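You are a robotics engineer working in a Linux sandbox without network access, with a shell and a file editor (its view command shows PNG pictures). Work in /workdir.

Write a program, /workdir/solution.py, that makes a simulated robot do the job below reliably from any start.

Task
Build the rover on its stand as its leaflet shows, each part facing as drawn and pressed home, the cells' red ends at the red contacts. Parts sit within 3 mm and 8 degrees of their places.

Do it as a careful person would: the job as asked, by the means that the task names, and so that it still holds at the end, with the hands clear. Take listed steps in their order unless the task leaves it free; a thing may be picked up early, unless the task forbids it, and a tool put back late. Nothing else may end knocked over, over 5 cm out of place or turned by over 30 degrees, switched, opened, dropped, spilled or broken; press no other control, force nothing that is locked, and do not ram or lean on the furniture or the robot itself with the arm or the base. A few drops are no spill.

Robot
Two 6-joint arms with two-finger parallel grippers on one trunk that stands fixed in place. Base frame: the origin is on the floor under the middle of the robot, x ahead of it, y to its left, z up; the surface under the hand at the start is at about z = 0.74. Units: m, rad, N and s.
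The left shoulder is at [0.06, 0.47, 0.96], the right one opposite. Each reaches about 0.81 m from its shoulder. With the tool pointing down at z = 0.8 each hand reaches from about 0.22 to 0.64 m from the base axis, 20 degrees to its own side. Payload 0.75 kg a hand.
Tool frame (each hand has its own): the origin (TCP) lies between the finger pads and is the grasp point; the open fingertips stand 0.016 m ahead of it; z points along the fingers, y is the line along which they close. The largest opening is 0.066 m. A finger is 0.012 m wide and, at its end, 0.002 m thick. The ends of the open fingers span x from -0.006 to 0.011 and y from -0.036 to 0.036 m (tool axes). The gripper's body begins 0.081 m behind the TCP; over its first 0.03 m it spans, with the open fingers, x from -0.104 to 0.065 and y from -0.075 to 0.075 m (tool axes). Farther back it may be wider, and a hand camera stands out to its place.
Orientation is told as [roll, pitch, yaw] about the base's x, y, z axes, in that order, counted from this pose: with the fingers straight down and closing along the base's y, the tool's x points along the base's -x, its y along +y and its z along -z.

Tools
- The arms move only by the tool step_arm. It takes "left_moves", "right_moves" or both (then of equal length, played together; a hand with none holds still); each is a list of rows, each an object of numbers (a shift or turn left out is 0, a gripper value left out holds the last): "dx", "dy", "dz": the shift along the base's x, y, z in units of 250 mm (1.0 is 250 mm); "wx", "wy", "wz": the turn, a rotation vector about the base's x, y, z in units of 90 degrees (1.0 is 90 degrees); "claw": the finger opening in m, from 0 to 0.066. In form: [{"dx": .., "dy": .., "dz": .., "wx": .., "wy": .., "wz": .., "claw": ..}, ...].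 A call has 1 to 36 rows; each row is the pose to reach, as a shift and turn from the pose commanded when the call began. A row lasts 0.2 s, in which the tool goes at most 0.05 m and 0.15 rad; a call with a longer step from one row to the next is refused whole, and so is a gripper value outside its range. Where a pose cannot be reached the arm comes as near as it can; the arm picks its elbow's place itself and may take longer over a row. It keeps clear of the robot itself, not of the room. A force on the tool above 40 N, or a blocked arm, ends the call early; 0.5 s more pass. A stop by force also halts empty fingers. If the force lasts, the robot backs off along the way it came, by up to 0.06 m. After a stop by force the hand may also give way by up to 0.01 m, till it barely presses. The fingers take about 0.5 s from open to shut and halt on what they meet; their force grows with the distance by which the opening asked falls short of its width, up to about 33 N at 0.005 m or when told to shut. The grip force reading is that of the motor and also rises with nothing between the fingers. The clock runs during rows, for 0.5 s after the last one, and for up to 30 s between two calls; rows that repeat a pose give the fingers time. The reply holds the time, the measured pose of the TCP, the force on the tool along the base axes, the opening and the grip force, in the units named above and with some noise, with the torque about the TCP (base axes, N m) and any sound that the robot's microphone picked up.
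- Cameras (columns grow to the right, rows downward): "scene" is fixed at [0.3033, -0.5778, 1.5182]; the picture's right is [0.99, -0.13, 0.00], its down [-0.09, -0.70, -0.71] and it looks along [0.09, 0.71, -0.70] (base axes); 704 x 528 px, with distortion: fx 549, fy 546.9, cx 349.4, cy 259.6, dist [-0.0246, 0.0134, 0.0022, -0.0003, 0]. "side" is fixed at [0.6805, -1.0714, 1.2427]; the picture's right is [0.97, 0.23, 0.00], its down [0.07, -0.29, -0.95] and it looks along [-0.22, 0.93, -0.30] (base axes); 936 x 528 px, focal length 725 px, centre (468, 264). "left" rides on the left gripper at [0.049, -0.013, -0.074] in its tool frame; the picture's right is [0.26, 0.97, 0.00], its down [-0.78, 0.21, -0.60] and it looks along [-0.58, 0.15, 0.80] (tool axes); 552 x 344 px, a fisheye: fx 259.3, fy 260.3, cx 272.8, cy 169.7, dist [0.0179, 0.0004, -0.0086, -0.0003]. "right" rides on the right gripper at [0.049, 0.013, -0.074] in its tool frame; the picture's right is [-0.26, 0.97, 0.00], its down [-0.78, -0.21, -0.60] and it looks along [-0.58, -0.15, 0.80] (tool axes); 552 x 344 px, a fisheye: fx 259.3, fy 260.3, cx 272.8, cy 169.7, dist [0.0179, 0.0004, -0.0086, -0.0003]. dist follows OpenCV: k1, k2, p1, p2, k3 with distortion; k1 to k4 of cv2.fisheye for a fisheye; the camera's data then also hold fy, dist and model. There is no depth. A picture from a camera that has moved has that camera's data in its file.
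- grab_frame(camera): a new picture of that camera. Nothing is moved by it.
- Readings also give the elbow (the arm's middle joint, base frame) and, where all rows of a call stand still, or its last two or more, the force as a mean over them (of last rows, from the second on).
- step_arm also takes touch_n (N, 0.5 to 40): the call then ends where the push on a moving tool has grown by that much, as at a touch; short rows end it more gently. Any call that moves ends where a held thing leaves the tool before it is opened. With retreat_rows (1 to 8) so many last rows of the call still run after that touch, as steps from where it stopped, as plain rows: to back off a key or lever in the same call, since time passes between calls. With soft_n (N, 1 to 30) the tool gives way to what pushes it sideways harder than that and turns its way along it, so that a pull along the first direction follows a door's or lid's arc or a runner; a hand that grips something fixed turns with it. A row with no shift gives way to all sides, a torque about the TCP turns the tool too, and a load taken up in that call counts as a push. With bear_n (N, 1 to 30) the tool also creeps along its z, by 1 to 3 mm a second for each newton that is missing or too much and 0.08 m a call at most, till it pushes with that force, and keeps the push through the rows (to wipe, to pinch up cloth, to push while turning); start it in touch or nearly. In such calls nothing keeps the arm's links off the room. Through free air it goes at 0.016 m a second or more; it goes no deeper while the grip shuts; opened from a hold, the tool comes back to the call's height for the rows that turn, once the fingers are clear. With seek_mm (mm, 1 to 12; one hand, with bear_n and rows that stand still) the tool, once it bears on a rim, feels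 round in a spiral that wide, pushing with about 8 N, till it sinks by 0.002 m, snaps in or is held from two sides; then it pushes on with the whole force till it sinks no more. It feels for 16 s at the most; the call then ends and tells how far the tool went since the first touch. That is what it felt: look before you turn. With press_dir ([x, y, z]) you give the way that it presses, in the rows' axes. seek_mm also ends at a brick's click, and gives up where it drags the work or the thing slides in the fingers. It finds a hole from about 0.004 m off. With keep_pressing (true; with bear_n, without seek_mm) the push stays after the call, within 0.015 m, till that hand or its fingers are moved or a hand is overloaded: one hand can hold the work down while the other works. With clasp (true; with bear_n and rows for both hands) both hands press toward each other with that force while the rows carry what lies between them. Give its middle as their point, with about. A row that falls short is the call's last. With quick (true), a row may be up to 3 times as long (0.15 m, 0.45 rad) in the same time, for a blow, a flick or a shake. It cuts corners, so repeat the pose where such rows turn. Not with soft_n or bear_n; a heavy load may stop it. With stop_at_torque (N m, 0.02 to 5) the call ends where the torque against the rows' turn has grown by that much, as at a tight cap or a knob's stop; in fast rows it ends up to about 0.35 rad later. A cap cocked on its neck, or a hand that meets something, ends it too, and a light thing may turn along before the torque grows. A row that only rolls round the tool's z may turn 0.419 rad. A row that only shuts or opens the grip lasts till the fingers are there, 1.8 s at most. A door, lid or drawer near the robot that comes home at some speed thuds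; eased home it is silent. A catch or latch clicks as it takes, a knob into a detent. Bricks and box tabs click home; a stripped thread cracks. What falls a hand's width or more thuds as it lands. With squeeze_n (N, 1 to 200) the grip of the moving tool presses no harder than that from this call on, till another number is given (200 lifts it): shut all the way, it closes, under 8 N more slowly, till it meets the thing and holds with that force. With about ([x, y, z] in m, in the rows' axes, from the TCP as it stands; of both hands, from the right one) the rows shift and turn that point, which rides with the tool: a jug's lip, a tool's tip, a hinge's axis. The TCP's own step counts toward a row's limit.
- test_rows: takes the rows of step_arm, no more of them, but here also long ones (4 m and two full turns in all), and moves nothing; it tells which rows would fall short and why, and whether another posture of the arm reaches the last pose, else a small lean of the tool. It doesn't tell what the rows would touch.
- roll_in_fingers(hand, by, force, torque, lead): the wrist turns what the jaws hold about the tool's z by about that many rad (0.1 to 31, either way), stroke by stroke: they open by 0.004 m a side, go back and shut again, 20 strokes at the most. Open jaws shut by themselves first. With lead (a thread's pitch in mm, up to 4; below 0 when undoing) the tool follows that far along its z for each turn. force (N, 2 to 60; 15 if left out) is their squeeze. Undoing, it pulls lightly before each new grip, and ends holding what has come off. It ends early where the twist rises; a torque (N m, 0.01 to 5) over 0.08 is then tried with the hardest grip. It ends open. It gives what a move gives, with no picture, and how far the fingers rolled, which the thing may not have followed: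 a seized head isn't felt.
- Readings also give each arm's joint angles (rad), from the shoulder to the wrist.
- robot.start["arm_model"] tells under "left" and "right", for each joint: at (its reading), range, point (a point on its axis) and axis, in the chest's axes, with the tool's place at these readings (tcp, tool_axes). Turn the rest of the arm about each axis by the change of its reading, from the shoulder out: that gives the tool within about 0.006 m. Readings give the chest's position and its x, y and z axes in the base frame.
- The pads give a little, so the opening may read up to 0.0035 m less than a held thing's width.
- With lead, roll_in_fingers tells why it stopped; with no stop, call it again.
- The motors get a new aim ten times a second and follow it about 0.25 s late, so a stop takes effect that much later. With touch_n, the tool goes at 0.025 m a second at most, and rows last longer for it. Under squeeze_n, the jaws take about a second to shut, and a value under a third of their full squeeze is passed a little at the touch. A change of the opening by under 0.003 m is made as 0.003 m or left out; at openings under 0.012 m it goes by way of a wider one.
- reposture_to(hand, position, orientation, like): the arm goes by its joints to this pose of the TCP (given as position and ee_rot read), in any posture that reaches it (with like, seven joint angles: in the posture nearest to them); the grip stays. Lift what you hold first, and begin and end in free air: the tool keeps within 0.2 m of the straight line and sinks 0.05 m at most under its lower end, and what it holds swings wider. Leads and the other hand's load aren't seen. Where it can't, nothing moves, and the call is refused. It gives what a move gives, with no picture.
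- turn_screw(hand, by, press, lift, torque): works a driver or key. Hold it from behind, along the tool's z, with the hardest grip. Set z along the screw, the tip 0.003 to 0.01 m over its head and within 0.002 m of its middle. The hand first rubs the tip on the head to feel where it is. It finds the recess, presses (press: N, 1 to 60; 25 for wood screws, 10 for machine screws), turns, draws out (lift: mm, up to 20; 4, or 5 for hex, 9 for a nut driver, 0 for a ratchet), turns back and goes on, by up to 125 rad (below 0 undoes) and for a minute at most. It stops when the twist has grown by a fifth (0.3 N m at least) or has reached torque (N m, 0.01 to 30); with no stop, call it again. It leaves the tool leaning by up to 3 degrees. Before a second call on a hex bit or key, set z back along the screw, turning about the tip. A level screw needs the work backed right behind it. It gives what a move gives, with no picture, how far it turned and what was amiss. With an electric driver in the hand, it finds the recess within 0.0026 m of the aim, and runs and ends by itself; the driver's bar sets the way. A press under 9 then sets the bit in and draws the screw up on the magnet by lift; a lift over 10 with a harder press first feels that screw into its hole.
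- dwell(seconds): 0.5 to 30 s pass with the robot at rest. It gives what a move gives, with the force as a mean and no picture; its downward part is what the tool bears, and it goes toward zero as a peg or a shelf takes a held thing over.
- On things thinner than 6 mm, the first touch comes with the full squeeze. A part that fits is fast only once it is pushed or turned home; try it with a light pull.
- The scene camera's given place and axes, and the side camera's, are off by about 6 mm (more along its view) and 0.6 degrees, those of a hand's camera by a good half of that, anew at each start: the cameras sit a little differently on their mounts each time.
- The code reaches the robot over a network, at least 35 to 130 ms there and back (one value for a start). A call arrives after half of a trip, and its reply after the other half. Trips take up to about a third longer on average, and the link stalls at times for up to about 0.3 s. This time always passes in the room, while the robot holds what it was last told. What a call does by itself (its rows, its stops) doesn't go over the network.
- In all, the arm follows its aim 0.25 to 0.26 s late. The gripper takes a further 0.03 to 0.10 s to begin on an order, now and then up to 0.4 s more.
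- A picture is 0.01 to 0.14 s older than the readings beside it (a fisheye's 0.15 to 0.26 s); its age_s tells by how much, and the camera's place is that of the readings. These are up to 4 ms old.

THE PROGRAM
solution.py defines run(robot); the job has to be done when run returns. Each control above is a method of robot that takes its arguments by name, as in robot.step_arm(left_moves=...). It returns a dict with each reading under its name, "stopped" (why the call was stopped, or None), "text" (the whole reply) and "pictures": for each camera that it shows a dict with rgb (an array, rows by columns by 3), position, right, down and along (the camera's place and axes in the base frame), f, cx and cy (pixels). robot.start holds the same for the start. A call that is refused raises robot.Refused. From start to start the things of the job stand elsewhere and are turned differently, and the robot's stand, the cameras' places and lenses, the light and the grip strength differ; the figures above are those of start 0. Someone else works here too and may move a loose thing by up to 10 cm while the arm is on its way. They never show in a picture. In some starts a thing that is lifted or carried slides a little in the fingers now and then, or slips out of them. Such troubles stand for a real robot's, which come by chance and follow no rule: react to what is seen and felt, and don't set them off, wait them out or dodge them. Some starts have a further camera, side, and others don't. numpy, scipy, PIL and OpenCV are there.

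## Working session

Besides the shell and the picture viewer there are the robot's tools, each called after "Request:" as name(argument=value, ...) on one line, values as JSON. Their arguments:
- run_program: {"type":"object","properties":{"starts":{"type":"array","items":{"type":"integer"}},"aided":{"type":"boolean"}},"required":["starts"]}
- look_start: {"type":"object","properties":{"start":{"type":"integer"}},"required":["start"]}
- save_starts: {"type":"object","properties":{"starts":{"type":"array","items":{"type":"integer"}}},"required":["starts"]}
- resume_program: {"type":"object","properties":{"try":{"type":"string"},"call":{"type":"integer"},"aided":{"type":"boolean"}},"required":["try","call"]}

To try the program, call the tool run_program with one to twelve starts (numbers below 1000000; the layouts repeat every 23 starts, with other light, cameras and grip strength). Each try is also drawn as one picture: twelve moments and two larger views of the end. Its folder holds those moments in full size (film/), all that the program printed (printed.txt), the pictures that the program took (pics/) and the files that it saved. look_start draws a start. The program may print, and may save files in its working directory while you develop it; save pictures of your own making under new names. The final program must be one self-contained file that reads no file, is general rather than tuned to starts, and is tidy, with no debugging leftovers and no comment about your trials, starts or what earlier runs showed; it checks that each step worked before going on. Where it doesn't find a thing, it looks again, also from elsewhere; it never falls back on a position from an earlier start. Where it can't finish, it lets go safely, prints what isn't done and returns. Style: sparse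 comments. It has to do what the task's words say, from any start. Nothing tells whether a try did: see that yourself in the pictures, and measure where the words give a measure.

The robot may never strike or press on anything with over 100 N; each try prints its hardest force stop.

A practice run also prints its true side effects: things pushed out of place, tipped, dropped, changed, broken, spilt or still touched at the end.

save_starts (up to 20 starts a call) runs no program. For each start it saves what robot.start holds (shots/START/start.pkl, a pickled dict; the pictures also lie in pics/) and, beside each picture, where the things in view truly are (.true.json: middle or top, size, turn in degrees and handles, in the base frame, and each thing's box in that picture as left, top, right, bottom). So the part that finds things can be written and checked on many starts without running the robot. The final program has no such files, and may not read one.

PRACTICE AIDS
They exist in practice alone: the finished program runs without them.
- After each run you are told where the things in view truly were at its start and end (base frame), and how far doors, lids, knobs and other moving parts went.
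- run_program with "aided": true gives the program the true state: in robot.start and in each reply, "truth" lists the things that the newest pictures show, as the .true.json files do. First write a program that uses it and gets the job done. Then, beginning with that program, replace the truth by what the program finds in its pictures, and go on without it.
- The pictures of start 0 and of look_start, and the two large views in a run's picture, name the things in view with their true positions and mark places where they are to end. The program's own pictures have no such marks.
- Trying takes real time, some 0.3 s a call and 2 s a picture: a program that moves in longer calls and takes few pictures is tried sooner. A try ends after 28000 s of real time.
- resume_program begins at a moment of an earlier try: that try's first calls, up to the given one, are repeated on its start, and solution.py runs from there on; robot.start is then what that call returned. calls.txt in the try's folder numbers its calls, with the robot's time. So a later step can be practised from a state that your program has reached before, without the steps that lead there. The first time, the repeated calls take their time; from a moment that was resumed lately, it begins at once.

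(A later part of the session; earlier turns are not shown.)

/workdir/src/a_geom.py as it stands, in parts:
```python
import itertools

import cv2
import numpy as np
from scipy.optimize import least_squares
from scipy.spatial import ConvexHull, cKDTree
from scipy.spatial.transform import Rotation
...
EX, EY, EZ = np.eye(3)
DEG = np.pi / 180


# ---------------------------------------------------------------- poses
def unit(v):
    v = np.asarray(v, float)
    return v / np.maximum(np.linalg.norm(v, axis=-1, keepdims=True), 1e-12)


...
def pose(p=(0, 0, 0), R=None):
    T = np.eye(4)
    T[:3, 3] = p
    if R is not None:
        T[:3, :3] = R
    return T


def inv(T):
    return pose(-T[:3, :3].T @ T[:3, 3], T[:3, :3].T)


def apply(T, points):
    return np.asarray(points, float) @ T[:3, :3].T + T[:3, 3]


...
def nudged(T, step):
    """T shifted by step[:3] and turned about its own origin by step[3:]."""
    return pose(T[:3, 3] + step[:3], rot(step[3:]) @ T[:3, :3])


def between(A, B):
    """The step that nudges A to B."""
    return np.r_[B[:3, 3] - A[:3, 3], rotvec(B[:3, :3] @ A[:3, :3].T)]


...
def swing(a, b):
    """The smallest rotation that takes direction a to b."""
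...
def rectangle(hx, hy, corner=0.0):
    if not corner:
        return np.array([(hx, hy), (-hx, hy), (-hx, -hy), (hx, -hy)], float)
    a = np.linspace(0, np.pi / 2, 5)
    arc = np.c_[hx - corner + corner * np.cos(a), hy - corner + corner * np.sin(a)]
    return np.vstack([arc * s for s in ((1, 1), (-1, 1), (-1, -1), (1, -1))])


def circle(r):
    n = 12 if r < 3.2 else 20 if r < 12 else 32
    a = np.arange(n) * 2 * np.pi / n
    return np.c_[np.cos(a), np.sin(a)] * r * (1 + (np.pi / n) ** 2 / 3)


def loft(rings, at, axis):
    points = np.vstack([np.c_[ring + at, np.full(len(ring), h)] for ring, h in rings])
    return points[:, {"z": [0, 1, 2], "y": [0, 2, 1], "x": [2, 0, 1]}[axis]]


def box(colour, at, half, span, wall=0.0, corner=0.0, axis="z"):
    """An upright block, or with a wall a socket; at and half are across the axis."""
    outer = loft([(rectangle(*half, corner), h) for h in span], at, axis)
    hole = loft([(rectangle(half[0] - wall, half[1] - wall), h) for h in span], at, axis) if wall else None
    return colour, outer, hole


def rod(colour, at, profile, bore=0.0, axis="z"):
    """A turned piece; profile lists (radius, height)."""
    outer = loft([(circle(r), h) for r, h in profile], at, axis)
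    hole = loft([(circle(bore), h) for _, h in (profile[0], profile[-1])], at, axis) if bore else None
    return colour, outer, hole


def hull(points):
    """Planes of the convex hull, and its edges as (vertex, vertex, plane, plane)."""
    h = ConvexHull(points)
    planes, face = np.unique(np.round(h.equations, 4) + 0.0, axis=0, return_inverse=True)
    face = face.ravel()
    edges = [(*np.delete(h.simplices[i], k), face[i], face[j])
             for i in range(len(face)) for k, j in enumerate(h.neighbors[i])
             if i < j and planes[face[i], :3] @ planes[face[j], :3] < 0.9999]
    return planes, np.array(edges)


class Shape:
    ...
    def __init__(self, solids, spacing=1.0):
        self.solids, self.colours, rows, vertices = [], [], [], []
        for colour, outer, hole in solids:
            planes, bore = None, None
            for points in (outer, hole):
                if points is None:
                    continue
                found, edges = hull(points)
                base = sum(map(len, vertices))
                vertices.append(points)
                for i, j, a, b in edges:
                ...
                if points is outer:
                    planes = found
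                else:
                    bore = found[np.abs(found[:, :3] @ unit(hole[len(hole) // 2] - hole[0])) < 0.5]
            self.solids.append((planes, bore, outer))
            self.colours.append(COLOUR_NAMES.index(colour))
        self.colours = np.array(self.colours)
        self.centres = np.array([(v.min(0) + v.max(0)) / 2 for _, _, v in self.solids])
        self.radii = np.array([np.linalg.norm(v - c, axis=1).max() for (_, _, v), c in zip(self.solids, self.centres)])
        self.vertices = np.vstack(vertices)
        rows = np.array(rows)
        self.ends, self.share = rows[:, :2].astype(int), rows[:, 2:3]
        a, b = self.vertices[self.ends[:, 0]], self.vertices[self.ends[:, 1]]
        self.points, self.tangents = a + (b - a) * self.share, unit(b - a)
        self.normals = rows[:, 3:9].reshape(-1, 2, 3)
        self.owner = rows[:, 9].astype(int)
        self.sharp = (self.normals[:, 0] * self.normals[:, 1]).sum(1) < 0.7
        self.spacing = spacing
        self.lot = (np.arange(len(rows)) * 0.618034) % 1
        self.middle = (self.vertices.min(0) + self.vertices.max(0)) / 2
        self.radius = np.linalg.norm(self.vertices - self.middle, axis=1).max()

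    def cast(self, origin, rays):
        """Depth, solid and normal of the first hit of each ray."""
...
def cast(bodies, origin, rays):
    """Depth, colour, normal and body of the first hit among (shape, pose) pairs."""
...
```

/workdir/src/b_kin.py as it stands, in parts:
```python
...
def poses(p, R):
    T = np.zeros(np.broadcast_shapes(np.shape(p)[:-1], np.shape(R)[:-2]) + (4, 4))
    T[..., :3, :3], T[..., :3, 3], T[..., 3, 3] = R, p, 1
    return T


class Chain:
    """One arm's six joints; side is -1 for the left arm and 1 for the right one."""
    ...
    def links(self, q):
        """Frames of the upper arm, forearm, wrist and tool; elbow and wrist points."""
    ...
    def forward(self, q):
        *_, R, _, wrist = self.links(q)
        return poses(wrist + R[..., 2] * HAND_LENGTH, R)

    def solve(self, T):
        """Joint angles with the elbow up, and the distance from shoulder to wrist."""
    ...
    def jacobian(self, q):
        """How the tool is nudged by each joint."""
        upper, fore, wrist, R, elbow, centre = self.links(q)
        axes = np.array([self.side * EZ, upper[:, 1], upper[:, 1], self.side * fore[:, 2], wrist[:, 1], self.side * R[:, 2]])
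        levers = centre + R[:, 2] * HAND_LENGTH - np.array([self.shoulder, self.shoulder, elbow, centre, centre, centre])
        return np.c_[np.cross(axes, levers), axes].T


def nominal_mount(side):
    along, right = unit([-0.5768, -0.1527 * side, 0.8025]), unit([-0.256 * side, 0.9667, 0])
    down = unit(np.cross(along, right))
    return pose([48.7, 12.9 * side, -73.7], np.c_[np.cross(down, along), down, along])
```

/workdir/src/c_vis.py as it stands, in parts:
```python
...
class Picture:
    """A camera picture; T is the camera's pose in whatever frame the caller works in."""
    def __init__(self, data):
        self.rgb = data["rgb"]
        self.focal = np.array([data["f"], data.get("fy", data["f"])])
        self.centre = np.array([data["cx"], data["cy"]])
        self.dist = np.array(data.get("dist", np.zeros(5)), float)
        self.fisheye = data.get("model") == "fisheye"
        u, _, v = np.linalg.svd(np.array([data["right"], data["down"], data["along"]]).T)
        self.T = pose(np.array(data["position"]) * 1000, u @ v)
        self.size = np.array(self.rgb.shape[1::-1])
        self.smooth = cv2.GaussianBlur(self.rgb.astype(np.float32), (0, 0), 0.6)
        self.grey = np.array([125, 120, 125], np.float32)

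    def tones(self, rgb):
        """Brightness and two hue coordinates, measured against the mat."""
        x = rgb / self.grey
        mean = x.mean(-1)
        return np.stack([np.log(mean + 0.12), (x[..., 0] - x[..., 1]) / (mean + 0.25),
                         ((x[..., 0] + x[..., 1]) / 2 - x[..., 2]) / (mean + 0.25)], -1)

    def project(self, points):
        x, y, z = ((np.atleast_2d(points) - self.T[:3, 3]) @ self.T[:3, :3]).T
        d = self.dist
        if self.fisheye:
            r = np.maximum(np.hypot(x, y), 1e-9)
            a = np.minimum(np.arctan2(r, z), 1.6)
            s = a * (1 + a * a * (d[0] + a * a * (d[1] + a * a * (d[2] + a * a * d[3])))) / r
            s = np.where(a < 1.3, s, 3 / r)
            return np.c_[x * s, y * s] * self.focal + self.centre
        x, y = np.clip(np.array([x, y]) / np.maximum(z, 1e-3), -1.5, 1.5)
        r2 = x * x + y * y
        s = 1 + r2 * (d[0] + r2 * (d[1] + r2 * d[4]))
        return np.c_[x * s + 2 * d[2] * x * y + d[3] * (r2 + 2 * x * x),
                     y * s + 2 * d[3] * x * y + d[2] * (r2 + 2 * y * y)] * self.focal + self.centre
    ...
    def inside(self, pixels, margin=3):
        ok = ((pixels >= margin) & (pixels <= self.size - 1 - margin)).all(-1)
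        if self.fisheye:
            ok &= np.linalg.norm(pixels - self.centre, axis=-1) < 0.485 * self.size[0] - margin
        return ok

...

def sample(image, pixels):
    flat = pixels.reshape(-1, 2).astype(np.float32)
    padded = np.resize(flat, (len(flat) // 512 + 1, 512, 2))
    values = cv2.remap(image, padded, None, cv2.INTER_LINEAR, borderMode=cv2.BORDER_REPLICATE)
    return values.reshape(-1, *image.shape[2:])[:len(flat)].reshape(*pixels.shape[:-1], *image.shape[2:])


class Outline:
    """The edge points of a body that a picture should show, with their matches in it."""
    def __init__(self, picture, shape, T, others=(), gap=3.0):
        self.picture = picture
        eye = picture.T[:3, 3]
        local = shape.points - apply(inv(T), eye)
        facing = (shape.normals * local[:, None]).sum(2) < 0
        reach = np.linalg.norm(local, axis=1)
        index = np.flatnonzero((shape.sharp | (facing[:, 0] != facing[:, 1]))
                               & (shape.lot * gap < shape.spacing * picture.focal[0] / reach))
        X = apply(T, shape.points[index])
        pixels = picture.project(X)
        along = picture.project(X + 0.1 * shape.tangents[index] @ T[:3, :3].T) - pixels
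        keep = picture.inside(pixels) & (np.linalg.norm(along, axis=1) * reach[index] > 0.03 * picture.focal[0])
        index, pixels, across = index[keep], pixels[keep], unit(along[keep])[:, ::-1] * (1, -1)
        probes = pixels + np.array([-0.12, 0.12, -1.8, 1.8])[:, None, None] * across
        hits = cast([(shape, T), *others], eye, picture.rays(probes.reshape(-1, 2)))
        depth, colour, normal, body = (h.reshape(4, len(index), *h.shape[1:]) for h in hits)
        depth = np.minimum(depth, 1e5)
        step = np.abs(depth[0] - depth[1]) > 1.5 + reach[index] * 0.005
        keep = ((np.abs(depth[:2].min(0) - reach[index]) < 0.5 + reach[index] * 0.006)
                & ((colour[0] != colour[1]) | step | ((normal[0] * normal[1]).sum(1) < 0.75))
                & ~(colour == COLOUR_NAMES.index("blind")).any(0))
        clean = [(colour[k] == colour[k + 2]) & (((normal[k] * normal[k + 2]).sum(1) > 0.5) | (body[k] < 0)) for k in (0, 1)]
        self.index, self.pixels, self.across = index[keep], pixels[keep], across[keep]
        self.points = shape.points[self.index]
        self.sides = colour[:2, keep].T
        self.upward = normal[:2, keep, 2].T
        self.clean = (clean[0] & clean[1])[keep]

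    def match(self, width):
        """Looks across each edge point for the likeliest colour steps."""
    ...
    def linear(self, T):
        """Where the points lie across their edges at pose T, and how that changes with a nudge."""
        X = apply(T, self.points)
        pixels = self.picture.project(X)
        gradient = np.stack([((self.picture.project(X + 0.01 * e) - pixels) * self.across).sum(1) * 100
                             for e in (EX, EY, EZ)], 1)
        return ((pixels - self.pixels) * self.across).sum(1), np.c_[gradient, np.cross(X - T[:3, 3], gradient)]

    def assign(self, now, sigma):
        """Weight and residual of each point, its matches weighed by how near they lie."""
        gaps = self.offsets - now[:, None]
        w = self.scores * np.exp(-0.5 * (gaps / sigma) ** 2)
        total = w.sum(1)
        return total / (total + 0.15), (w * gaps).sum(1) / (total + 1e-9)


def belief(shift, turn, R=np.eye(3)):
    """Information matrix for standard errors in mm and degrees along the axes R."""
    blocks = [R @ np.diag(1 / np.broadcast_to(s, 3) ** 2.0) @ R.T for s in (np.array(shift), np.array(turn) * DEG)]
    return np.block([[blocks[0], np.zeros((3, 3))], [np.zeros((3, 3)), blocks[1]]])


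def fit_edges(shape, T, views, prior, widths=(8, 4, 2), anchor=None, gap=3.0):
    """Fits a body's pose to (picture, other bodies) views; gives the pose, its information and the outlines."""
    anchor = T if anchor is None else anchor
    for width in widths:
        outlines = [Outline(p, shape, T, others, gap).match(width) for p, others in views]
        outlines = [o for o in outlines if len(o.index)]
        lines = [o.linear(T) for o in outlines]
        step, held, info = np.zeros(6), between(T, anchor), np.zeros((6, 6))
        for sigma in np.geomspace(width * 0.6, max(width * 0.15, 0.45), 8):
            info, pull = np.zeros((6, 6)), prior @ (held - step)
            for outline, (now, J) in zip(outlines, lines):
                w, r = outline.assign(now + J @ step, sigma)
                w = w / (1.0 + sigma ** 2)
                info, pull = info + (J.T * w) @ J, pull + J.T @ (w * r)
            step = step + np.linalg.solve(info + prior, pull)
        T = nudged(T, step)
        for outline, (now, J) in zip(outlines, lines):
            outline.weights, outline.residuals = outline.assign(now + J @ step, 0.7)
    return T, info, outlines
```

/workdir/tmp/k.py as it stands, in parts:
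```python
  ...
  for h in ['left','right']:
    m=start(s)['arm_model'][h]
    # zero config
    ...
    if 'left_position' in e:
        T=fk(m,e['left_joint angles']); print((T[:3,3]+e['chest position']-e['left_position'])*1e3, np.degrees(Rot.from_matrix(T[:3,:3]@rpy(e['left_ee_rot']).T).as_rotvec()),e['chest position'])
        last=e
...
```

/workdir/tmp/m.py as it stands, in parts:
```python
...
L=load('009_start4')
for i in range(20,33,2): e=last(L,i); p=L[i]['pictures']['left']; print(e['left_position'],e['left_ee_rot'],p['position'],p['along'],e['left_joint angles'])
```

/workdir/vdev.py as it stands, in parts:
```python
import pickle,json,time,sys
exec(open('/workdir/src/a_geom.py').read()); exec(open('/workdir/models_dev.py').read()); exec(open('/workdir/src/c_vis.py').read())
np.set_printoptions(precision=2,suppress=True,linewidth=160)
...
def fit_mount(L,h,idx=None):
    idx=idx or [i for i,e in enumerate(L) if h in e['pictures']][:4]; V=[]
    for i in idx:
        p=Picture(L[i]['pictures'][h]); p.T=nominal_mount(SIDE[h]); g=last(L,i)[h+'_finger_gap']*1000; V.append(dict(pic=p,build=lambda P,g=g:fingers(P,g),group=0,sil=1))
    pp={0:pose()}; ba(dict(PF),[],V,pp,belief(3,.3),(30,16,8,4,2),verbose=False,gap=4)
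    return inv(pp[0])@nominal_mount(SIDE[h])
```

```bash
cd /workdir
python - <<'E'
s=open('/workdir/src/a_geom.py').read()
old=s[s.index("def box(colour"):s.index("def hull(points)")]
new='''def box(colour, at, half, span, wall=0.0, corner=0.0, axis="z"):
    """A block, or with a wall a socket; at and half are across the axis."""
    outer = loft([(rectangle(*half, corner), h) for h in span], at, axis)
    hole = loft([(rectangle(half[0] - wall, half[1] - wall), h) for h in span], at, axis) if wall else None
    return colour, outer, hole, corner, axis


def rod(colour, at, profile, bore=0.0, axis="z"):
    """A turned piece; profile lists (radius, height)."""
    outer = loft([(circle(r), h) for r, h in profile], at, axis)
    hole = loft([(circle(bore), h) for _, h in (profile[0], profile[-1])], at, axis) if bore else None
    return colour, outer, hole, max(r for r, _ in profile), axis


'''
s=s.replace(old,new)
s=s.replace("for colour, outer, hole in solids:","for colour, outer, hole, _, _ in solids:")
s=s.replace('''        self.radii = np.array([np.linalg.norm(v - c, axis=1).max() for (_, _, v), c in zip(self.solids, self.centres)])
''','''        self.halves = np.array([np.ptp(v, axis=0) / 2 for _, _, v in self.solids])
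        self.radii = np.array([np.linalg.norm(v - c, axis=1).max() for (_, _, v), c in zip(self.solids, self.centres)])
        self.corners = np.array([solid[3] for solid in solids], np.float32)
        self.across = np.array([[a != solid[4] for a in "xyz"] for solid in solids], np.float32)
''')
s=s.replace('''        self.radius = np.linalg.norm(self.vertices - self.middle, axis=1).max()
''','''        self.half = np.ptp(self.vertices, axis=0) / 2
        self.radius = np.linalg.norm(self.vertices - self.middle, axis=1).max()

    def distance(self, points):
        """Distance of each point to the solids, taken as filled, rounded blocks."""
        least = np.full(len(points), np.inf, np.float32)
        points = np.ascontiguousarray(points.T, np.float32)
        for centre, half, corner, across in zip(self.centres, self.halves, self.corners, self.across):
            q = np.abs(points - centre[:, None].astype(np.float32)) - (half - corner * across)[:, None].astype(np.float32)
            q = np.maximum(q, 0) ** 2
            least = np.minimum(least, np.maximum(np.sqrt(across @ q) - corner, 0) ** 2 + (1 - across) @ q)
        return np.sqrt(least)
''')
s+='''

def clearance(bodies, centres, radii, most=30.0):
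    """Least room between (shape, pose) pairs and each set of spheres, told up to a limit."""
    points = centres.reshape(-1, 3)
    reach = np.broadcast_to(radii, centres.shape[:-1]).ravel()
    room = np.full(len(points), most)
    low, high = points.min(0, initial=np.inf), points.max(0, initial=-np.inf)
    for shape, T in bodies:
        middle = apply(T, shape.middle)
        if np.linalg.norm(np.clip(middle, low, high) - middle) > shape.radius + most + np.max(radii):
            continue
        local = (points - T[:3, 3]) @ T[:3, :3]
        beyond = np.maximum(np.abs(local - shape.middle) - shape.half, 0)
        index = np.flatnonzero(np.einsum("ij,ij->i", beyond, beyond) <= (room.clip(0) + reach) ** 2)
        room[index] = np.minimum(room[index], shape.distance(local[index]) - reach[index])
    return room.reshape(centres.shape[:-1]).min(-1)
'''
open('/workdir/src/a_geom.py','w').write(s)
E
mv src/c_vis.py src/d_vis.py
cat > src/c_models.py <<'E'


# ---------------------------------------------------------------- shapes
# The world's origin is on the mat under the middle of the chassis. A part's origin is the
# middle of the end that goes in first, and its axes are the world's once it is in place.

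def both(*values):
    return itertools.product(*[(-v, v) for v in values])


def chassis():
    solids = [box("blue", (0, 0), (110.0, 41.37), (54.20, 57.0), corner=2.0),
              box("black", (-55.55, 0), (9.00, 7.55), (57.0, 70.85), 1.70),
              box("black", (-81.40, 0), (3.80, 7.50), (57.0, 71.80), 1.40),
              box("black", (-104.25, 0), (5.30, 17.65), (57.0, 65.45), 2.45),
              box("black", (63.60, -28.80), (3.55, 9.80), (57.0, 65.81), 2.30),
              rod("black", (86.60, 0), [(10.65, 57.0), (10.65, 79.90)], 7.30)]
    for side in (-1, 1):
        solids.append(rod("black", (-58.55, side * 30.75), [(6.80, 57.0), (6.80, 65.80)], 4.60))
        for x in (-30.70, 44.90):
            solids += [rod("white", (x, side * 21.90), [(2.90, 57.0), (2.90, 83.90)]),
                       rod("white", (x, side * 21.90), [(1.44, 83.90), (1.44, 87.80), (0.5, 89.80)])]
        for x in (-38.75, 52.90):
            solids.append(box("yellow", (x, side * 29.0), (17.60, 10.60), (32.40, 54.20)))
        for x in (-44.50, 59.00):
            solids += [rod("white", (x, 43.10), [(4.80, side * 39.6), (4.80, side * 46.70)], axis="y"),
                       rod("white", (x, 43.10), [(2.60, side * 46.70), (2.60, side * 57.90), (1.2, side * 60.60)], axis="y")]
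    for x in (-9.80, 24.00):
        solids += [box("black", (x, 0), (12.35, 36.60), (57.0, 58.90)),
                   box("black", (x, 34.80), (5.95, 1.90), (58.90, 74.70)),
                   box("red", (x, -34.80), (5.95, 1.90), (58.90, 74.70)),
                   box("red", (x, -24.80), (6.00, 7.00), (58.90, 59.2))]
        solids += [box("black", (x + a, b), (1.30, 2.91), (58.90, 68.70)) for a, b in both(11.00, 19.85)]
    return solids


def fixtures():
    solids = [box("white", (7.50, 0), (87.50, 40.00), (0, 4.00)),
              box("white", (7.50, 0), (70.00, 16.00), (4.00, 54.0)),
              box("white", (-96.25, 160.70), (41.95, 41.30), (0, 4.00)),
              box("white", (93.00, 239.00), (32.00, 95.00), (0, 4.00)),
              box("white", (101.00, -223.00), (25.00, 109.00), (0, 4.00)),
              box("white", (-4.00, -222.50), (18.00, 98.50), (0, 4.00)),
              box("white", (-104.50, -211.50), (13.50, 34.50), (0, 4.00)),
              box("white", (-66.00, 277.00), (30.00, 19.00), (0, 10.00))]
    return solids


def bench():
    return [box("mat", (112.5, 0), (304.5, 393.5), (-1.0, 0), corner=20.0),
            box("wood", (150, -400), (367, 833), (-30, -1.0))]


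def leaflet():
    return [box("white", (0, 0), (1.5, 215.00), (0, 300.00))]


def cell():
    return [rod("red", (0, 9.0), [(9.0, -32.5), (9.0, -20.00)], axis="y"),
            rod("lime", (0, 9.0), [(9.0, -20.00), (9.0, 32.5)], axis="y")]


def lamp():
    return [rod("silver", (0, 0), [(4.00, 0), (4.00, 8.00)]),
            rod("orange", (0, 0), [(7.0, 8.00), (7.0, 19.00), (5.50, 23.00), (0.5, 24.0)])]


def fuse():
    return [box("silver", (0, 0), (1.00, 7.50), (0, 7.51)),
            box("pink", (0, 0), (2.50, 9.5), (7.51, 20.0))]


def computer():
    solids = [box("green", (0, 0), (44.0, 28.0), (0, 1.6), corner=2.5),
              box("black", (5.80, 0), (12.20, 12.20), (1.6, 5.60), 1.70),
              box("black", (-27.00, 0), (4.50, 14.50), (1.6, 9.60), 1.71)]
    solids += [box("silver", (35.50, y), (8.50, 7.70), (1.6, 17.0)) for y in (-8.20, 8.20)]
    return solids + [rod("silver", at, [(3.00, 1.6), (3.00, 1.7)], 1.72) for at in both(37.80, 21.90)]


def motor_board():
    solids = [box("black", (0, 0), (2.00, 12.00), (0, 7.50)),
              box("red", (0.01, 0), (12.0, 20.0), (7.50, 9.10)),
              box("black", (5.00, 0), (3.50, 5.01), (9.10, 10.30))]
    for side in (-1, 1):
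        solids += [box("blue", (-7.51, side * 9.50), (4.00, 8.70), (9.10, 18.00)),
                   rod("silver", (6.00, side * 14.00), [(3.00, 9.10), (3.00, 19.0)])]
    return solids


def heat_sink():
    pins = (-8.70, -2.90, 2.90, 8.70)
    return [box("copper", (0, 0), (10.0, 10.0), (0, 3.00))] + [
        box("copper", (x, y), (1.30, 1.30), (3.00, 16.0)) for x in pins for y in pins]


def scanner():
    return [rod("black", (0, 0), [(7.00, 0), (7.00, 10.00)]),
            rod("white", (0, 0), [(21.0, 10.00), (21.0, 20.00)]),
            rod("black", (0, 0), [(19.00, 20.00), (19.00, 28.00)]),
            rod("white", (0, 0), [(21.0, 28.00), (21.0, 34.00), (19.01, 36.0)])]


def bumper():
    return [box("black", (0, 0), (2.70, 15.00), (0, 8.00)),
            box("red", (0, 0), (6.0, 50.0), (8.00, 20.0))]


def mast():
    return [box("grey", (0, 0), (7.00, 5.50), (0, 12.00)),
            box("grey", (0, 0), (9.00, 7.01), (12.00, 78.00)),
            box("grey", (0.01, 0), (11.00, 17.0), (78.00, 102.0)),
            rod("black", (0, 90.00), [(7.02, -16.00), (7.02, -11.00)], axis="x")]


def range_sensor():
    return [box("black", (0, 0), (1.50, 5.50), (0, 12.00)),
            box("teal", (0.01, 0), (1.00, 22.5), (12.00, 32.0))] + [
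        rod("silver", (y, 22.00), [(8.00, -13.00), (8.00, -1.01)], axis="x") for y in (-13.01, 13.01)]


def wheel():
    return [rod("black", (0, 0), [(26.00, -10.0), (27.0, -8.00), (27.0, 8.00), (26.00, 10.0)], 20.00, axis="y"),
            rod("yellow", (0, 0), [(20.00, -8.01), (20.00, 8.01)], 2.70, axis="y")]


def fingers(gap, colour):
    blade = [(x, y, 16) for x in (-3.05, 6.7) for y in (-0.05, 2.15)] + [(17.7, 6.2, -36), (17.7, 25, -36), (-19, 25, -36)]
    blade += [(-28.5, 7.3, -57), (-28.5, 27.1, -57), (18.2, 7.3, -57), (18.2, 27.1, -57)]
    boss = loft([(circle(9.6), y) for y in (7.5, 26.6)], (16.8, -49.2), "y")
    root = loft([(rectangle(19.1, 9.5), z) for z in (-81, -57)], (-0.9, 17.5), "z")
    return [(colour, (np.array(points) + (0, gap / 2, 0)) * (1, side, 1), None, 0, "z")
            for side in (1, -1) for points in (blade, boss, root)]


def hand_spheres(side):
    """Centres, radii and, for the fingers, the side to which they open."""
    rows = []
    for h in (1.3, 3.6, 6.5, 10.3, 15, 21, 28.5, 38, 50, 65, 83):
        k = min(h, 58)
        r = 1.1 + 0.16 * k
        for x in np.linspace(-3.05 - 0.35 * k + r, 6.7 + 0.21 * k - r, 4 if h < 5 else 3):
            rows += [(x, s * (0.12 * k + r), 16 - h, r * 1.05 + 0.02 * h, s) for s in (-1, 1)]
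    rows += [(17, s * 17, -49, 13, s) for s in (-1, 1)]
    rows += [(0, y, -99, 24, 0) for y in (-56, -28, 0, 28, 56)]
    rows += [(0, 0, -130, 40, 0), (0, 0, -165, 40, 0), (0, 0, -200, 45, 0), (-45, 0, -112, 24, 0),
             (-80, -8, -104, 30, 0), (-80, 8, -104, 30, 0), (52, 13 * side, -86, 19, 0), (35, 13 * side, -110, 20, 0)]
    rows = np.array(rows)
    return rows[:, :3], rows[:, 3], rows[:, 4]
E
cat > src/a_zcolours.py <<'E'


# ---------------------------------------------------------------- colours

COLOURS = dict(blue=(25,95,175), black=(28,28,30), white=(205,200,185), red=(200,40,35), yellow=(185,160,20), green=(20,130,70),
  lime=(70,170,80), orange=(230,135,20), copper=(150,80,25), pink=(230,80,135), teal=(25,170,160), silver=(190,188,180), grey=(112,114,122),
  mat=(118,120,130), wood=(215,180,125), blind=(20,20,20))
COLOUR_NAMES = list(COLOURS)
COLOUR_RGB = np.array(list(COLOURS.values())+[(118,120,130)], float)
def _tone(rgb):
    x=rgb/np.array([118,120,130.]); m=x.mean(-1); return np.stack([np.log(m+.12),(x[...,0]-x[...,1])/(m+.25),((x[...,0]+x[...,1])/2-x[...,2])/(m+.25)],-1)
TONE_MEANS=_tone(COLOUR_RGB); TONE_SCALES=[]
for _m in TONE_MEANS:
    _C=np.diag([.35**2,.1**2,.12**2]); _C[1:,1:]+=np.outer(_m[1:],_m[1:])*.25**2; TONE_SCALES.append(np.linalg.cholesky(np.linalg.inv(_C)))
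TONE_SCALES=np.array(TONE_SCALES)
E
cat tmp/s1.py
```

```text
exec(open('/workdir/vdev.py').read())
L=load('007_start4'); S=Shape(station(PS)); C=pose([411.8,-71,740]); out={}
seed={'right':{67:[2.6,-10.1,6.7,.7,4.3,-7.7],29:[2.3,-1.7,6.3,2,6.9,-5],22:[6.9,-1.7,9.4,-.9,3.8,-6.1],73:[1.8,-12.5,4.4,1.1,3.8,-6.6]},'left':{}}
def est(h,done,M):
    A=[];b=[]
    for i,(q,Tt) in done.items():
        W=np.array([1,1,1,100,100,100.]); A.append(CH[h].jacobian(q)*W[:,None]); b.append(between(CH[h].forward(q),Tt)*W)
    if not A: return np.zeros(6)
    return np.linalg.lstsq(np.vstack(A+[np.eye(6)*30]),np.concatenate(b+[np.zeros(6)]),rcond=None)[0]
for h in('right','left'):
    M=fit_mount(L,h); print(between(nominal_mount(SIDE[h]),M)); done={}
    I=[i for i,e in enumerate(L) if h in e['pictures'] and i>15]; Q={i:CH[h].solve(Picture(L[i]['pictures'][h]).T@inv(nominal_mount(SIDE[h])))[0] for i in I}
    for i,d in seed[h].items(): done[i]=(Q[i],nudged(Picture(L[i]['pictures'][h]).T,np.r_[d[:3],np.array(d[3:])*DEG])@inv(M))
    for rep in range(2):
      for i in I:
        dq=est(h,done,M); p=Picture(L[i]['pictures'][h]); Tt=CH[h].forward(Q[i]+dq); p.T=Tt@M
        T,info,os=fit_edges(S,C,[(p,[(blind(66),Tt)])],belief(10,5),(30,20,12,8,4,2) if rep==0 else (16,8,4,2),gap=4)
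        w=os[0].weights.mean() if os else 0
        if w>.3: done[i]=(Q[i],C@inv(T)@Tt)
        if rep: print(h,i,'%.2f'%w,between(Tt,C@inv(T)@Tt)*[1,1,1,57,57,57],Q[i]); 
    print(h,est(h,done,M)/DEG); out[h]=(M,done)
pickle.dump(out,open('tmp/s1.pkl','wb'))
```

```bash
cd /workdir && python - <<'E'
s=open('/workdir/src/d_vis.py').read()
s=s[:s.index("def fit_edges")]
s=s.replace('''        self.grey = np.array([125, 120, 125], np.float32)
''','''        self.grey = np.array([125, 120, 125], np.float32)
        self.bodies = []

    def balance(self):
        """Takes the white balance from where the mat should show."""
        points = np.array([(x, y, 0) for x in range(-180, 401, 20) for y in range(-380, 381, 20)], float)
        points = points[self.inside(self.project(points), 10)]
        colour = cast(self.bodies, self.T[:3, 3], unit(points - self.T[:3, 3]))[1]
        points = points[colour == COLOUR_NAMES.index("mat")]
        if len(points) >= 25:
            self.grey = np.median(sample(self.smooth, self.project(points)), 0)

    @functools.cached_property
    def backdrop(self):
        """Depth and colour of the known bodies at each pixel."""
        u, v = np.meshgrid(*(np.arange(0.5, n, 2) for n in self.size))
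        pixels = np.c_[u.ravel(), v.ravel()]
        depth, colour, _, _ = cast(self.bodies, self.T[:3, 3], self.rays(pixels))
        depth[~self.inside(pixels, 1)] = 0
        return [x.reshape(u.shape).repeat(2, 0).repeat(2, 1)[:self.size[1], :self.size[0]]
                for x in (np.minimum(depth, 5000).astype(np.float32), colour.astype(np.int8))]
''')
s=s.replace('''def sample(image''','''def density(tones, colour):
    z = (tones - TONE_MEANS[colour].astype(np.float32)) @ TONE_SCALES[colour].astype(np.float32)
    x = 1 / (1 + np.einsum("...i,...i->...", z, z) / 5)
    return (x * x) ** 2 * np.float32(np.linalg.det(TONE_SCALES[colour]))


def sample(image''')
s=s.replace("shape.points - apply(inv(T), eye)","shape.points - apply(inv(T), eye)")
s+='''def fit_edges(shape, T, views, prior, widths=(8, 4, 2), anchor=None, gap=3.0):
    """Fits a body's pose to (picture, other bodies) views; gives the pose, its information and the outlines."""
    anchor = T if anchor is None else anchor
    slack = belief(0.6, 0.3) if len(views) > 1 else belief(0.02, 0.01)
    own = [T] * len(views)
    for width in widths:
        outlines = [Outline(p, shape, A, others, gap).match(width) for (p, others), A in zip(views, own)]
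        lines = [o.linear(A) for o, A in zip(outlines, own)]
        offsets, steps = [between(T, A) for A in own], [np.zeros(6)] * len(views)
        held = prior @ between(T, anchor)
        for sigma in np.geomspace(width * 0.6, max(width * 0.15, 0.45), 8):
            info, pull, terms = np.zeros((6, 6)), held, []
            for outline, (now, J), offset, step in zip(outlines, lines, offsets, steps):
                w, r = outline.assign(now + J @ step, sigma)
                w = w / (1.0 + sigma ** 2)
                H = (J.T * w) @ J
                b, G = J.T @ (w * r) + H @ step, np.linalg.inv(H + slack)
                info, pull = info + slack @ G @ H, pull + slack @ G @ (b + H @ offset)
                terms.append((G, b - slack @ offset))
            common = np.linalg.solve(info + prior, pull)
            steps = [G @ (b + slack @ common) for G, b in terms]
        T, own = nudged(T, common), [nudged(A, step) for A, step in zip(own, steps)]
        for outline, (now, J), step in zip(outlines, lines, steps):
            outline.weights, outline.residuals = outline.assign(now + J @ step, 0.7)
    return T, (info + info.T) / 2, outlines


# ---------------------------------------------------------------- pose search

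def sphere_points(n):
    z, a = 1 - (np.arange(n) + 0.5) * 2 / n, np.arange(n) * 2.399963
    return np.c_[np.sqrt(1 - z * z) * np.cos(a), np.sqrt(1 - z * z) * np.sin(a), z]


class Looks:
    """Samples of a shape's faces and edges as they show from each of many directions."""

    DIRECTIONS, FACES, EDGES = sphere_points(200), 80, 60

    def __init__(self, shape):
        n = len(self.DIRECTIONS)
        self.shape, self.ready = shape, np.zeros(n, bool)
        self.points = np.zeros((n, self.FACES + 2 * self.EDGES, 3), np.float32)
        self.colours, self.area, self.length = np.zeros((n, self.FACES), int), np.zeros(n), np.zeros(n)
        self.usual_area, self.usual_length = 1.5 * shape.half @ np.roll(shape.half, 1), 5 * shape.half.sum()

    def index(self, directions):
        index = (directions @ self.DIRECTIONS.T).argmax(1)
        for k in np.unique(index[~self.ready[index]]):
            self.draw(k)
        return index

    def draw(self, k):
        shape, R = self.shape, swing(EZ, self.DIRECTIONS[k])
        eye = shape.middle + R[:, 2] * (120 + 3 * shape.radius)
        flat = (shape.vertices - shape.middle) @ R[:, :2]
        low, size = flat.min(0), np.ptp(flat, axis=0)
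        lattice = (np.arange(600)[:, None] * (0.754878, 0.569840)) % 1
        rays = unit(shape.middle + (low + lattice * size) @ R[:, :2].T - eye)
        depth, which, _ = shape.cast(eye, rays)
        hit = np.flatnonzero(which >= 0)
        faces = np.resize(hit, self.FACES)
        to = shape.points - eye
        facing = (shape.normals * to[:, None]).sum(2) < 0
        weight = np.where(facing[:, 0] != facing[:, 1], 1, 0.5 * (shape.sharp & facing[:, 0]))
        weight = weight * np.linalg.norm(np.cross(shape.tangents, R[:, 2]), axis=1)
        edges = np.flatnonzero(shape.lot < weight)
        edges = edges[shape.cast(eye, unit(to[edges]))[0] > np.linalg.norm(to[edges], axis=1) - 0.5]
        self.area[k], self.length[k] = size.prod() * len(hit) / 600, len(edges) * shape.spacing
        edges = edges[np.linspace(0, len(edges) - 1, self.EDGES).astype(int)]
        self.points[k] = np.vstack([eye + rays[faces] * depth[faces, None], shape.points[edges],
                                    shape.points[edges] + 0.5 * shape.tangents[edges]])
        self.colours[k], self.ready[k] = shape.colours[which[faces]], True


class Clues:
    """What speaks for a body near a spot in a picture: colours and edges that the known bodies don't explain."""

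    def __init__(self, picture, spot, radius):
        self.picture, self.maps = picture, {}
        self.scale = picture.focal[0] / np.linalg.norm(spot - picture.T[:3, 3])
        centre, half = picture.project(spot)[0], 1.3 * radius * self.scale + 8
        self.low = np.clip(centre - half, 0, picture.size - 8).astype(int)
        self.high = np.clip(centre + half, self.low + 8, picture.size).astype(int)
        window = np.s_[self.low[1]:self.high[1], self.low[0]:self.high[0]]
        self.depth, known = (x[window] for x in picture.backdrop)
        self.rgb = picture.smooth[window]
        self.tones = picture.tones(self.rgb)
        self.usual = 0.02
        for colour, name in enumerate(COLOUR_NAMES):
            here = cv2.blur((known == colour).astype(np.float32), (5, 5))
            self.usual = self.usual + (np.minimum(2 * here, 1) * 0.6 + (0.1 if name == "mat" else 0.01)) * density(self.tones, colour)
        gx, gy = (cv2.Sobel(self.rgb, -1, *d, scale=1 / 8) for d in ((1, 0), (0, 1)))
        xx, yy, xy = (gx * gx).sum(2), (gy * gy).sum(2), (gx * gy).sum(2)
        floor = 6 + 6 * np.percentile(xx + yy, 35)
        drawn = cv2.morphologyEx(known.astype(np.uint8), cv2.MORPH_GRADIENT, np.ones((5, 5))) > 0
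        self.edges = np.stack([yy - xx, -2 * xy], -1) * (np.where(drawn, np.float32(0.3), 1) / (xx + yy + floor))[..., None]

    def favour(self, colour):
        p = density(self.tones, colour)
        return (p - self.usual) / (p + self.usual)

    def blurred(self, colours, blur):
        if (colours, blur) not in self.maps:
            maps = np.dstack([self.favour(c) for c in colours] + [self.edges * np.float32(np.hypot(1, blur / 2))])
            self.maps[colours, blur] = cv2.GaussianBlur(maps, (0, 0), blur)
        return self.maps[colours, blur]

    def scores(self, looks, Ts, spread):
        """Colour and edge support for each pose, about 1 at best; spread is the poses' error in mm."""
        colours = np.unique(looks.shape.colours)
        maps = self.blurred(tuple(colours), 2.0 ** np.clip(np.round(np.log2(0.5 * spread * self.scale)), -1, 3))
        eye, R, p = self.picture.T[:3, 3], Ts[:, :3, :3], Ts[:, :3, 3]
        index = looks.index(np.einsum("hji,hj->hi", R, eye - p) - looks.shape.middle)
        points = looks.points[index] @ R.transpose(0, 2, 1) + p[:, None]
        pixels = self.picture.project(points.reshape(-1, 3)).reshape(len(Ts), -1, 2) - self.low
        n, m = looks.FACES, looks.FACES + looks.EDGES
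        at = np.clip(pixels[:, :m] + 0.5, 0, self.high - self.low - 1)
        u, v = at.astype(int).transpose(2, 0, 1)
        shown = (np.abs(at - pixels[:, :m]).max(2) < 2) & (self.depth[v, u] > np.linalg.norm(points[:, :m] - eye, axis=2) - 3 - spread)
        faces = maps[v[:, :n], u[:, :n], np.searchsorted(colours, looks.colours[index])]
        dx, dy = unit(pixels[:, m:] - pixels[:, n:m]).transpose(2, 0, 1)
        edges = maps[v[:, n:], u[:, n:], -2] * (dx * dx - dy * dy) + maps[v[:, n:], u[:, n:], -1] * 2 * dx * dy
        return ((faces * shown[:, :n]).mean(1) * looks.area[index] / looks.usual_area,
                ((edges - 0.15) * shown[:, n:]).mean(1) * looks.length[index] / looks.usual_length)


def jittered(Ts, centre, shift, turn, copies):
    """Copies of each pose, moved at random about a point of the body; the first copy stays."""
    size = RANDOM.uniform(0.3, 1, (len(Ts), copies, 2, 1)) * (RANDOM.random((len(Ts), copies, 2, 1)) < 0.8)
    size[:, 0] = 0
    steps = RANDOM.normal(size=(len(Ts), copies, 2, 3)) * size
    R = Rotation.from_rotvec((steps[:, :, 1] * turn).reshape(-1, 3)).as_matrix().reshape(len(Ts), copies, 3, 3) @ Ts[:, None, :3, :3]
    return poses((Ts[:, :3, :3] @ centre + Ts[:, :3, 3])[:, None] + steps[:, :, 0] * shift - R @ centre, R)


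def anneal(score, Ts, centre, shifts, turns, copies=24):
    """Lets each pose climb score(poses, spread) in ever smaller random steps; the best comes first."""
    for shift, turn in zip(shifts, turns):
        tried = jittered(Ts, centre, shift, turn * DEG, copies)
        scores = score(tried.reshape(-1, 4, 4), np.max(shift)).reshape(len(Ts), copies)
        Ts = tried[np.arange(len(Ts)), scores.argmax(1)]
    order = np.argsort(-scores.max(1))
    return Ts[order], scores.max(1)[order]
'''
open('/workdir/src/d_vis.py','w').write(s)
s=open('/workdir/src/a_geom.py').read()
s=s.replace("import itertools\n","import functools\nimport itertools\n").replace("DEG = np.pi / 180\n","DEG = np.pi / 180\nRANDOM = np.random.default_rng(0)\n")
s=s.replace("from scipy.optimize import least_squares\n","").replace(", cKDTree","")
open('/workdir/src/a_geom.py','w').write(s)
E
cat > src/e_arm.py <<'E'


# ---------------------------------------------------------------- arms

SAG = np.array([0, 2.5, 2.5, 7, 7, 50]) / 1000
PLAY = np.array([1.5, 9, 5, 2, 3, 2]) / 1000


def gravity_torque(chain, q):
    upper, fore, _, R, elbow, wrist = chain.links(q)
    J, tcp, torque = chain.jacobian(q), wrist + R[:, 2] * HAND_LENGTH, np.zeros(6)
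    for mass, at, joints in ((0.8, chain.shoulder + upper @ (20, 0, 206), 2), (0.75, elbow + fore[:, 2] * 190, 3),
                             (0.12, wrist + R[:, 2] * 45, 5), (0.6, tcp + R @ (-24, 0, -90), 6)):
        weight = -9.81e-3 * mass * EZ
        torque[:joints] += (np.r_[weight, np.cross(at - tcp, weight)] @ J)[:joints]
    return torque


class Calibration:
    """Where the fingers truly are at given joint readings, learnt from pictures of the chassis."""

    LOCAL = np.array([0.04, 0.06, 0.06, 0.15, 0.15, 0.2]) * DEG
    SPAN = np.array([0.25, 0.25, 0.3, 0.5, 0.5, 0.7])

    def __init__(self, chain):
        self.chain, self.offsets, self.sightings = chain, np.zeros(6), []

    def features(self, q):
        """The nudges that each source of error, at its usual size, gives the tool."""
        q = q + self.offsets
        upper, fore, _, R, _, wrist = self.chain.links(q)
        J, torque, nothing = self.chain.jacobian(q), gravity_torque(self.chain, q), np.zeros((3, 2))
        lever = wrist + R[:, 2] * HAND_LENGTH - self.chain.shoulder
        return np.hstack([
            J * np.array([1, 1.5, 2, 3, 3, 3]) * DEG,
            np.r_[np.diag([8.0, 8, 3]), np.zeros((3, 3))],
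            np.array([np.r_[np.cross(e, lever), e] for e in (EX, EY)]).T * 0.3 * DEG,
            np.r_[np.c_[upper[:, 2], fore[:, 2]], nothing] * 2,
            np.r_[R, np.zeros((3, 3))] * 2,
            np.r_[nothing, R[:, :2]] * 0.5 * DEG,
            (J * torque)[:, 1:] * np.array([0.2, 0.5, 2, 2, 5]) * DEG,
            (J * np.tanh(torque / (1, 1, 1, 0.05, 0.05, 0.01)))[:, 3:] * 0.5 * DEG]), J * self.LOCAL

    def kinship(self, a, b):
        return np.exp(-0.5 * (((a[:, None] - b) / self.SPAN) ** 2).sum(2)).repeat(6, 0).repeat(6, 1)

    def add(self, q, T, info):
        self.sightings = self.sightings[:12] + self.sightings[12:][-70:] + [(q, T, info)]
        self.qs = np.array([q for q, _, _ in self.sightings])
        for again in (True, False):
            F, local = (np.vstack(x) for x in zip(*map(self.features, self.qs)))
            covariance = F @ F.T + local @ local.T * self.kinship(self.qs, self.qs)
            errors = []
            for k, (q, T, info) in enumerate(self.sightings):
                rows = slice(6 * k, 6 * k + 6)
                covariance[rows, rows] += (np.linalg.inv(info + belief(50, 20)) + np.linalg.inv(belief(0.2, 0.08))
                                           + 0.3 * local[rows] @ local[rows].T)
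                errors.append(between(self.chain.forward(q + self.offsets), T) + self.chain.jacobian(q + self.offsets) @ self.offsets)
            self.F, self.local, self.inverse = F, local, np.linalg.inv(covariance)
            self.weights = self.inverse @ np.concatenate(errors)
            if again:
                self.offsets = (F.T @ self.weights)[:6] * np.array([1, 1.5, 2, 3, 3, 3]) * DEG

    def predict(self, q):
        """The tool's pose and its covariance."""
        T, (F, local) = self.chain.forward(q + self.offsets), self.features(q)
        covariance = F @ F.T + 1.3 * local @ local.T
        if not self.sightings:
            return T, covariance
        shared = F @ self.F.T + local @ self.local.T * self.kinship(q[None], self.qs)
        step = shared @ self.weights - self.chain.jacobian(q + self.offsets) @ self.offsets
        return nudged(T, step), covariance - shared @ self.inverse @ shared.T


class Link:
    """The robot and its latest readings."""

    def __init__(self, robot):
        self.robot, self.reply = robot, robot.start

    def step(self, **arguments):
        self.reply = self.robot.step_arm(**arguments)
        return self.reply

    def picture(self, camera):
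        return Picture(self.robot.grab_frame(camera=camera)["pictures"][camera])


class Arm:
    def __init__(self, link, name):
        self.link, self.name, self.side = link, name, -1 if name == "left" else 1
        start = link.reply
        shoulder = np.array(start["chest position"]) + np.array(start["arm_model"][name]["point"][1]) @ np.array(start["chest axes"])
        self.motors = Chain(self.side, shoulder * 1000)
        self.mount, self.hand = nominal_mount(self.side), hand_spheres(self.side)
        self.lag, self.rest = np.zeros(6), self.q
        self.grey, self.load = None, None
        self.home = self.motors.solve(pose((300, -480 * self.side, 1010), TOOL_DOWN))[0]
        self.set_origin(np.array([450.0, 0, 740]))

    def set_origin(self, origin):
        self.chain = Chain(self.side, self.motors.shoulder - origin)
        self.calibration = Calibration(self.chain)

    def reading(self, name):
        return np.array(self.link.reply[f"{self.name}_{name}"])

    @property
    def q(self):
        R = Rotation.from_euler("xyz", self.reading("ee_rot")).as_matrix() @ TOOL_DOWN
        return self.motors.solve(pose(self.reading("position") * 1000, R))[0]

    @property
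    def gap(self):
        return float(self.reading("finger_gap")) * 1000

    @property
    def tool(self):
        return self.calibration.predict(self.q)[0]

    def joints(self, T):
        q = self.chain.solve(T)[0] - self.calibration.offsets
        for _ in range(3):
            J = self.chain.jacobian(q + self.calibration.offsets)
            q = q + np.clip(np.linalg.solve(J, between(self.calibration.predict(q)[0], T)), -0.1, 0.1)
        return q

    def strain(self, Ts):
        """Rough joint readings for many tool poses, and how awkward each is; inf where out of reach."""
        true, reach = self.chain.solve(Ts)
        q = true - self.calibration.offsets
        room = np.minimum(q - JOINT_RANGE[:, 0], JOINT_RANGE[:, 1] - q)
        room[..., 2] = np.minimum(room[..., 2], np.minimum(q[..., 2], true[..., 2]) - 0.46)
        room[..., 3] -= 0.5
        room[..., 4] = np.minimum(room[..., 4], q[..., 4] - 0.2)
        cost = (np.maximum(1 - room / (0.2, 0.1, 0.4, 0.6, 0.3, 0.3), 0) ** 2).sum(-1)
        *_, fore, _, R, _, wrist = self.chain.links(true)
        block = R @ (-80, 0, HAND_LENGTH - 104)
        folded = np.linalg.norm(block - fore[..., 2] * np.minimum((block * fore[..., 2]).sum(-1), 0)[..., None], axis=-1) < 85
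        return q, np.where((room.min(-1) > 0.04) & (reach > 280) & ~folded, cost, np.inf)

    def spheres(self, Ts, gap):
        """Spheres that fill the hand at each tool pose."""
        centres, radii, opening = self.hand
        local = centres + (np.asarray(gap, float)[..., None] * opening / 2)[..., None] * EY
        return local @ np.swapaxes(Ts[..., :3, :3], -1, -2) + Ts[..., None, :3, 3], radii

    def limb(self, q):
        """Spheres along the forearm."""
        *_, elbow, wrist = self.chain.links(q + self.calibration.offsets)
        return elbow[..., None, :] + (wrist - elbow)[..., None, :] * np.linspace(0, 0.8, 5)[:, None], np.full(5, 50.0)

    def spaced(self, path, pace):
        """Joint angles for the rows along a path, eased at both ends."""
        fine = np.vstack([np.linspace(a, b, int(np.abs(b - a).max() / 0.02) + 2) for a, b in zip(path, path[1:])])
        Ts = self.motors.forward(fine)
        turn = np.linalg.norm(np.diff(Ts[:, :3, :3], axis=0), axis=(1, 2)) / np.sqrt(2)
        shift = np.linalg.norm(np.diff(Ts[:, :3, 3], axis=0), axis=1)
        length = np.r_[0, np.cumsum(np.max([shift / 38, turn / 0.125, np.abs(np.diff(fine, axis=0)).max(1) / 0.2], 0) / pace + 1e-9)]
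        n = int(np.ceil(length[-1] + (1 if length[-1] > 1 else 0)))
        strides = np.r_[0.5, np.ones(n - 2), 0.5] if n > 1 else np.ones(1)
        marks = np.cumsum(strides) / strides.sum() * length[-1]
        return np.stack([np.interp(marks, length, column) for column in fine.T], 1)

    def aim(self, q, lag):
        return self.motors.forward(q - SAG * gravity_torque(self.motors, q) + lag)

    def rows(self, start, aims, claw):
        rows = []
        for aim in aims:
            step = between(start, aim) / (250, 250, 250, np.pi / 2, np.pi / 2, np.pi / 2)
            rows.append(dict(zip(("dx", "dy", "dz", "wx", "wy", "wz"), step.tolist())))
            if claw is not None:
                rows[-1]["claw"] = float(np.clip(claw, 0, 66)) / 1000
        return {f"{self.name}_moves": rows}

    def follow(self, path, pace=1.0, claw=None, hold=1, **options):
        """Runs through joint waypoints, allowing for sag and friction; False if that was cut short."""
        begin = self.q
        lag = np.clip(self.lag - (begin - self.rest), -PLAY, PLAY)
        start, aims, anchor, asked = self.aim(begin, lag), [], begin, lag
        for q in self.spaced([begin, *path], pace):
            moved = np.abs(q - anchor) > 0.0004
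            asked, anchor = np.where(moved, PLAY * np.sign(q - anchor), asked), np.where(moved, q, anchor)
            aims.append(self.aim(q, asked))
        aims += aims[-1:] * hold
        done = True
        while aims and done:
            count = 20 if len(aims) > 22 else min(len(aims), 22)
            reply = self.link.step(**self.rows(start, aims[:count], claw), **options)
            done = not reply["stopped"] and "out of reach" not in reply["text"]
            start, aims = aims[count - 1], aims[count:]
        self.rest = self.q
        left = np.where(np.abs(path[-1] - begin) > 0.03, 0, path[-1] - self.rest)
        self.lag = np.clip(asked + left, -PLAY, PLAY) * done
        return done

    def stay(self, rows=1, claw=None, **options):
        return self.link.step(**self.rows(np.eye(4), [np.eye(4)] * rows, claw), **options)

    def glide(self, T, pace=0.5, **options):
        """Goes to a tool pose in a straight line."""
        now = self.tool
        step = between(now, T)
        count = int(np.linalg.norm(step[:3]) / 20) + 1
        return self.follow([self.joints(nudged(now, step * k / count)) for k in range(1, count + 1)], pace, **options)

    def settle(self, T, point=(0, 0, 0), tolerance=0.5, loose=None, tries=5):
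        """Steers a point of the tool to its place at pose T, caring little about the loose direction."""
        W = np.diag([1, 1, 1, 30, 30, 30.0])
        if loose is not None:
            W[:3, :3] -= 0.8 * np.outer(loose, loose)
        for attempt in range(tries + 1):
            q, now = self.q, self.tool
            error = W @ between(now @ pose(point), T @ pose(point))
            miss = max(np.linalg.norm(error[:3]), np.linalg.norm(error[3:]))
            if miss < tolerance or attempt == tries:
                return miss
            J = self.chain.jacobian(q + self.calibration.offsets)
            J[:3] += np.cross(J[3:].T, now[:3, :3] @ point).T
            J = W @ J
            step = np.linalg.solve(J, error)
            # The big joints stick when they turn back, so small errors are left to the others.
            free = ~((PLAY > 0.004) & (step * self.lag < 0) & (np.abs(step) < 0.006))
            step = np.zeros(6)
            step[free] = np.linalg.lstsq(J[:, free], error, rcond=None)[0]
            if not self.follow([q + np.clip(step, -0.1, 0.1)]):
                return np.inf
E
```

```text
(no output)
```

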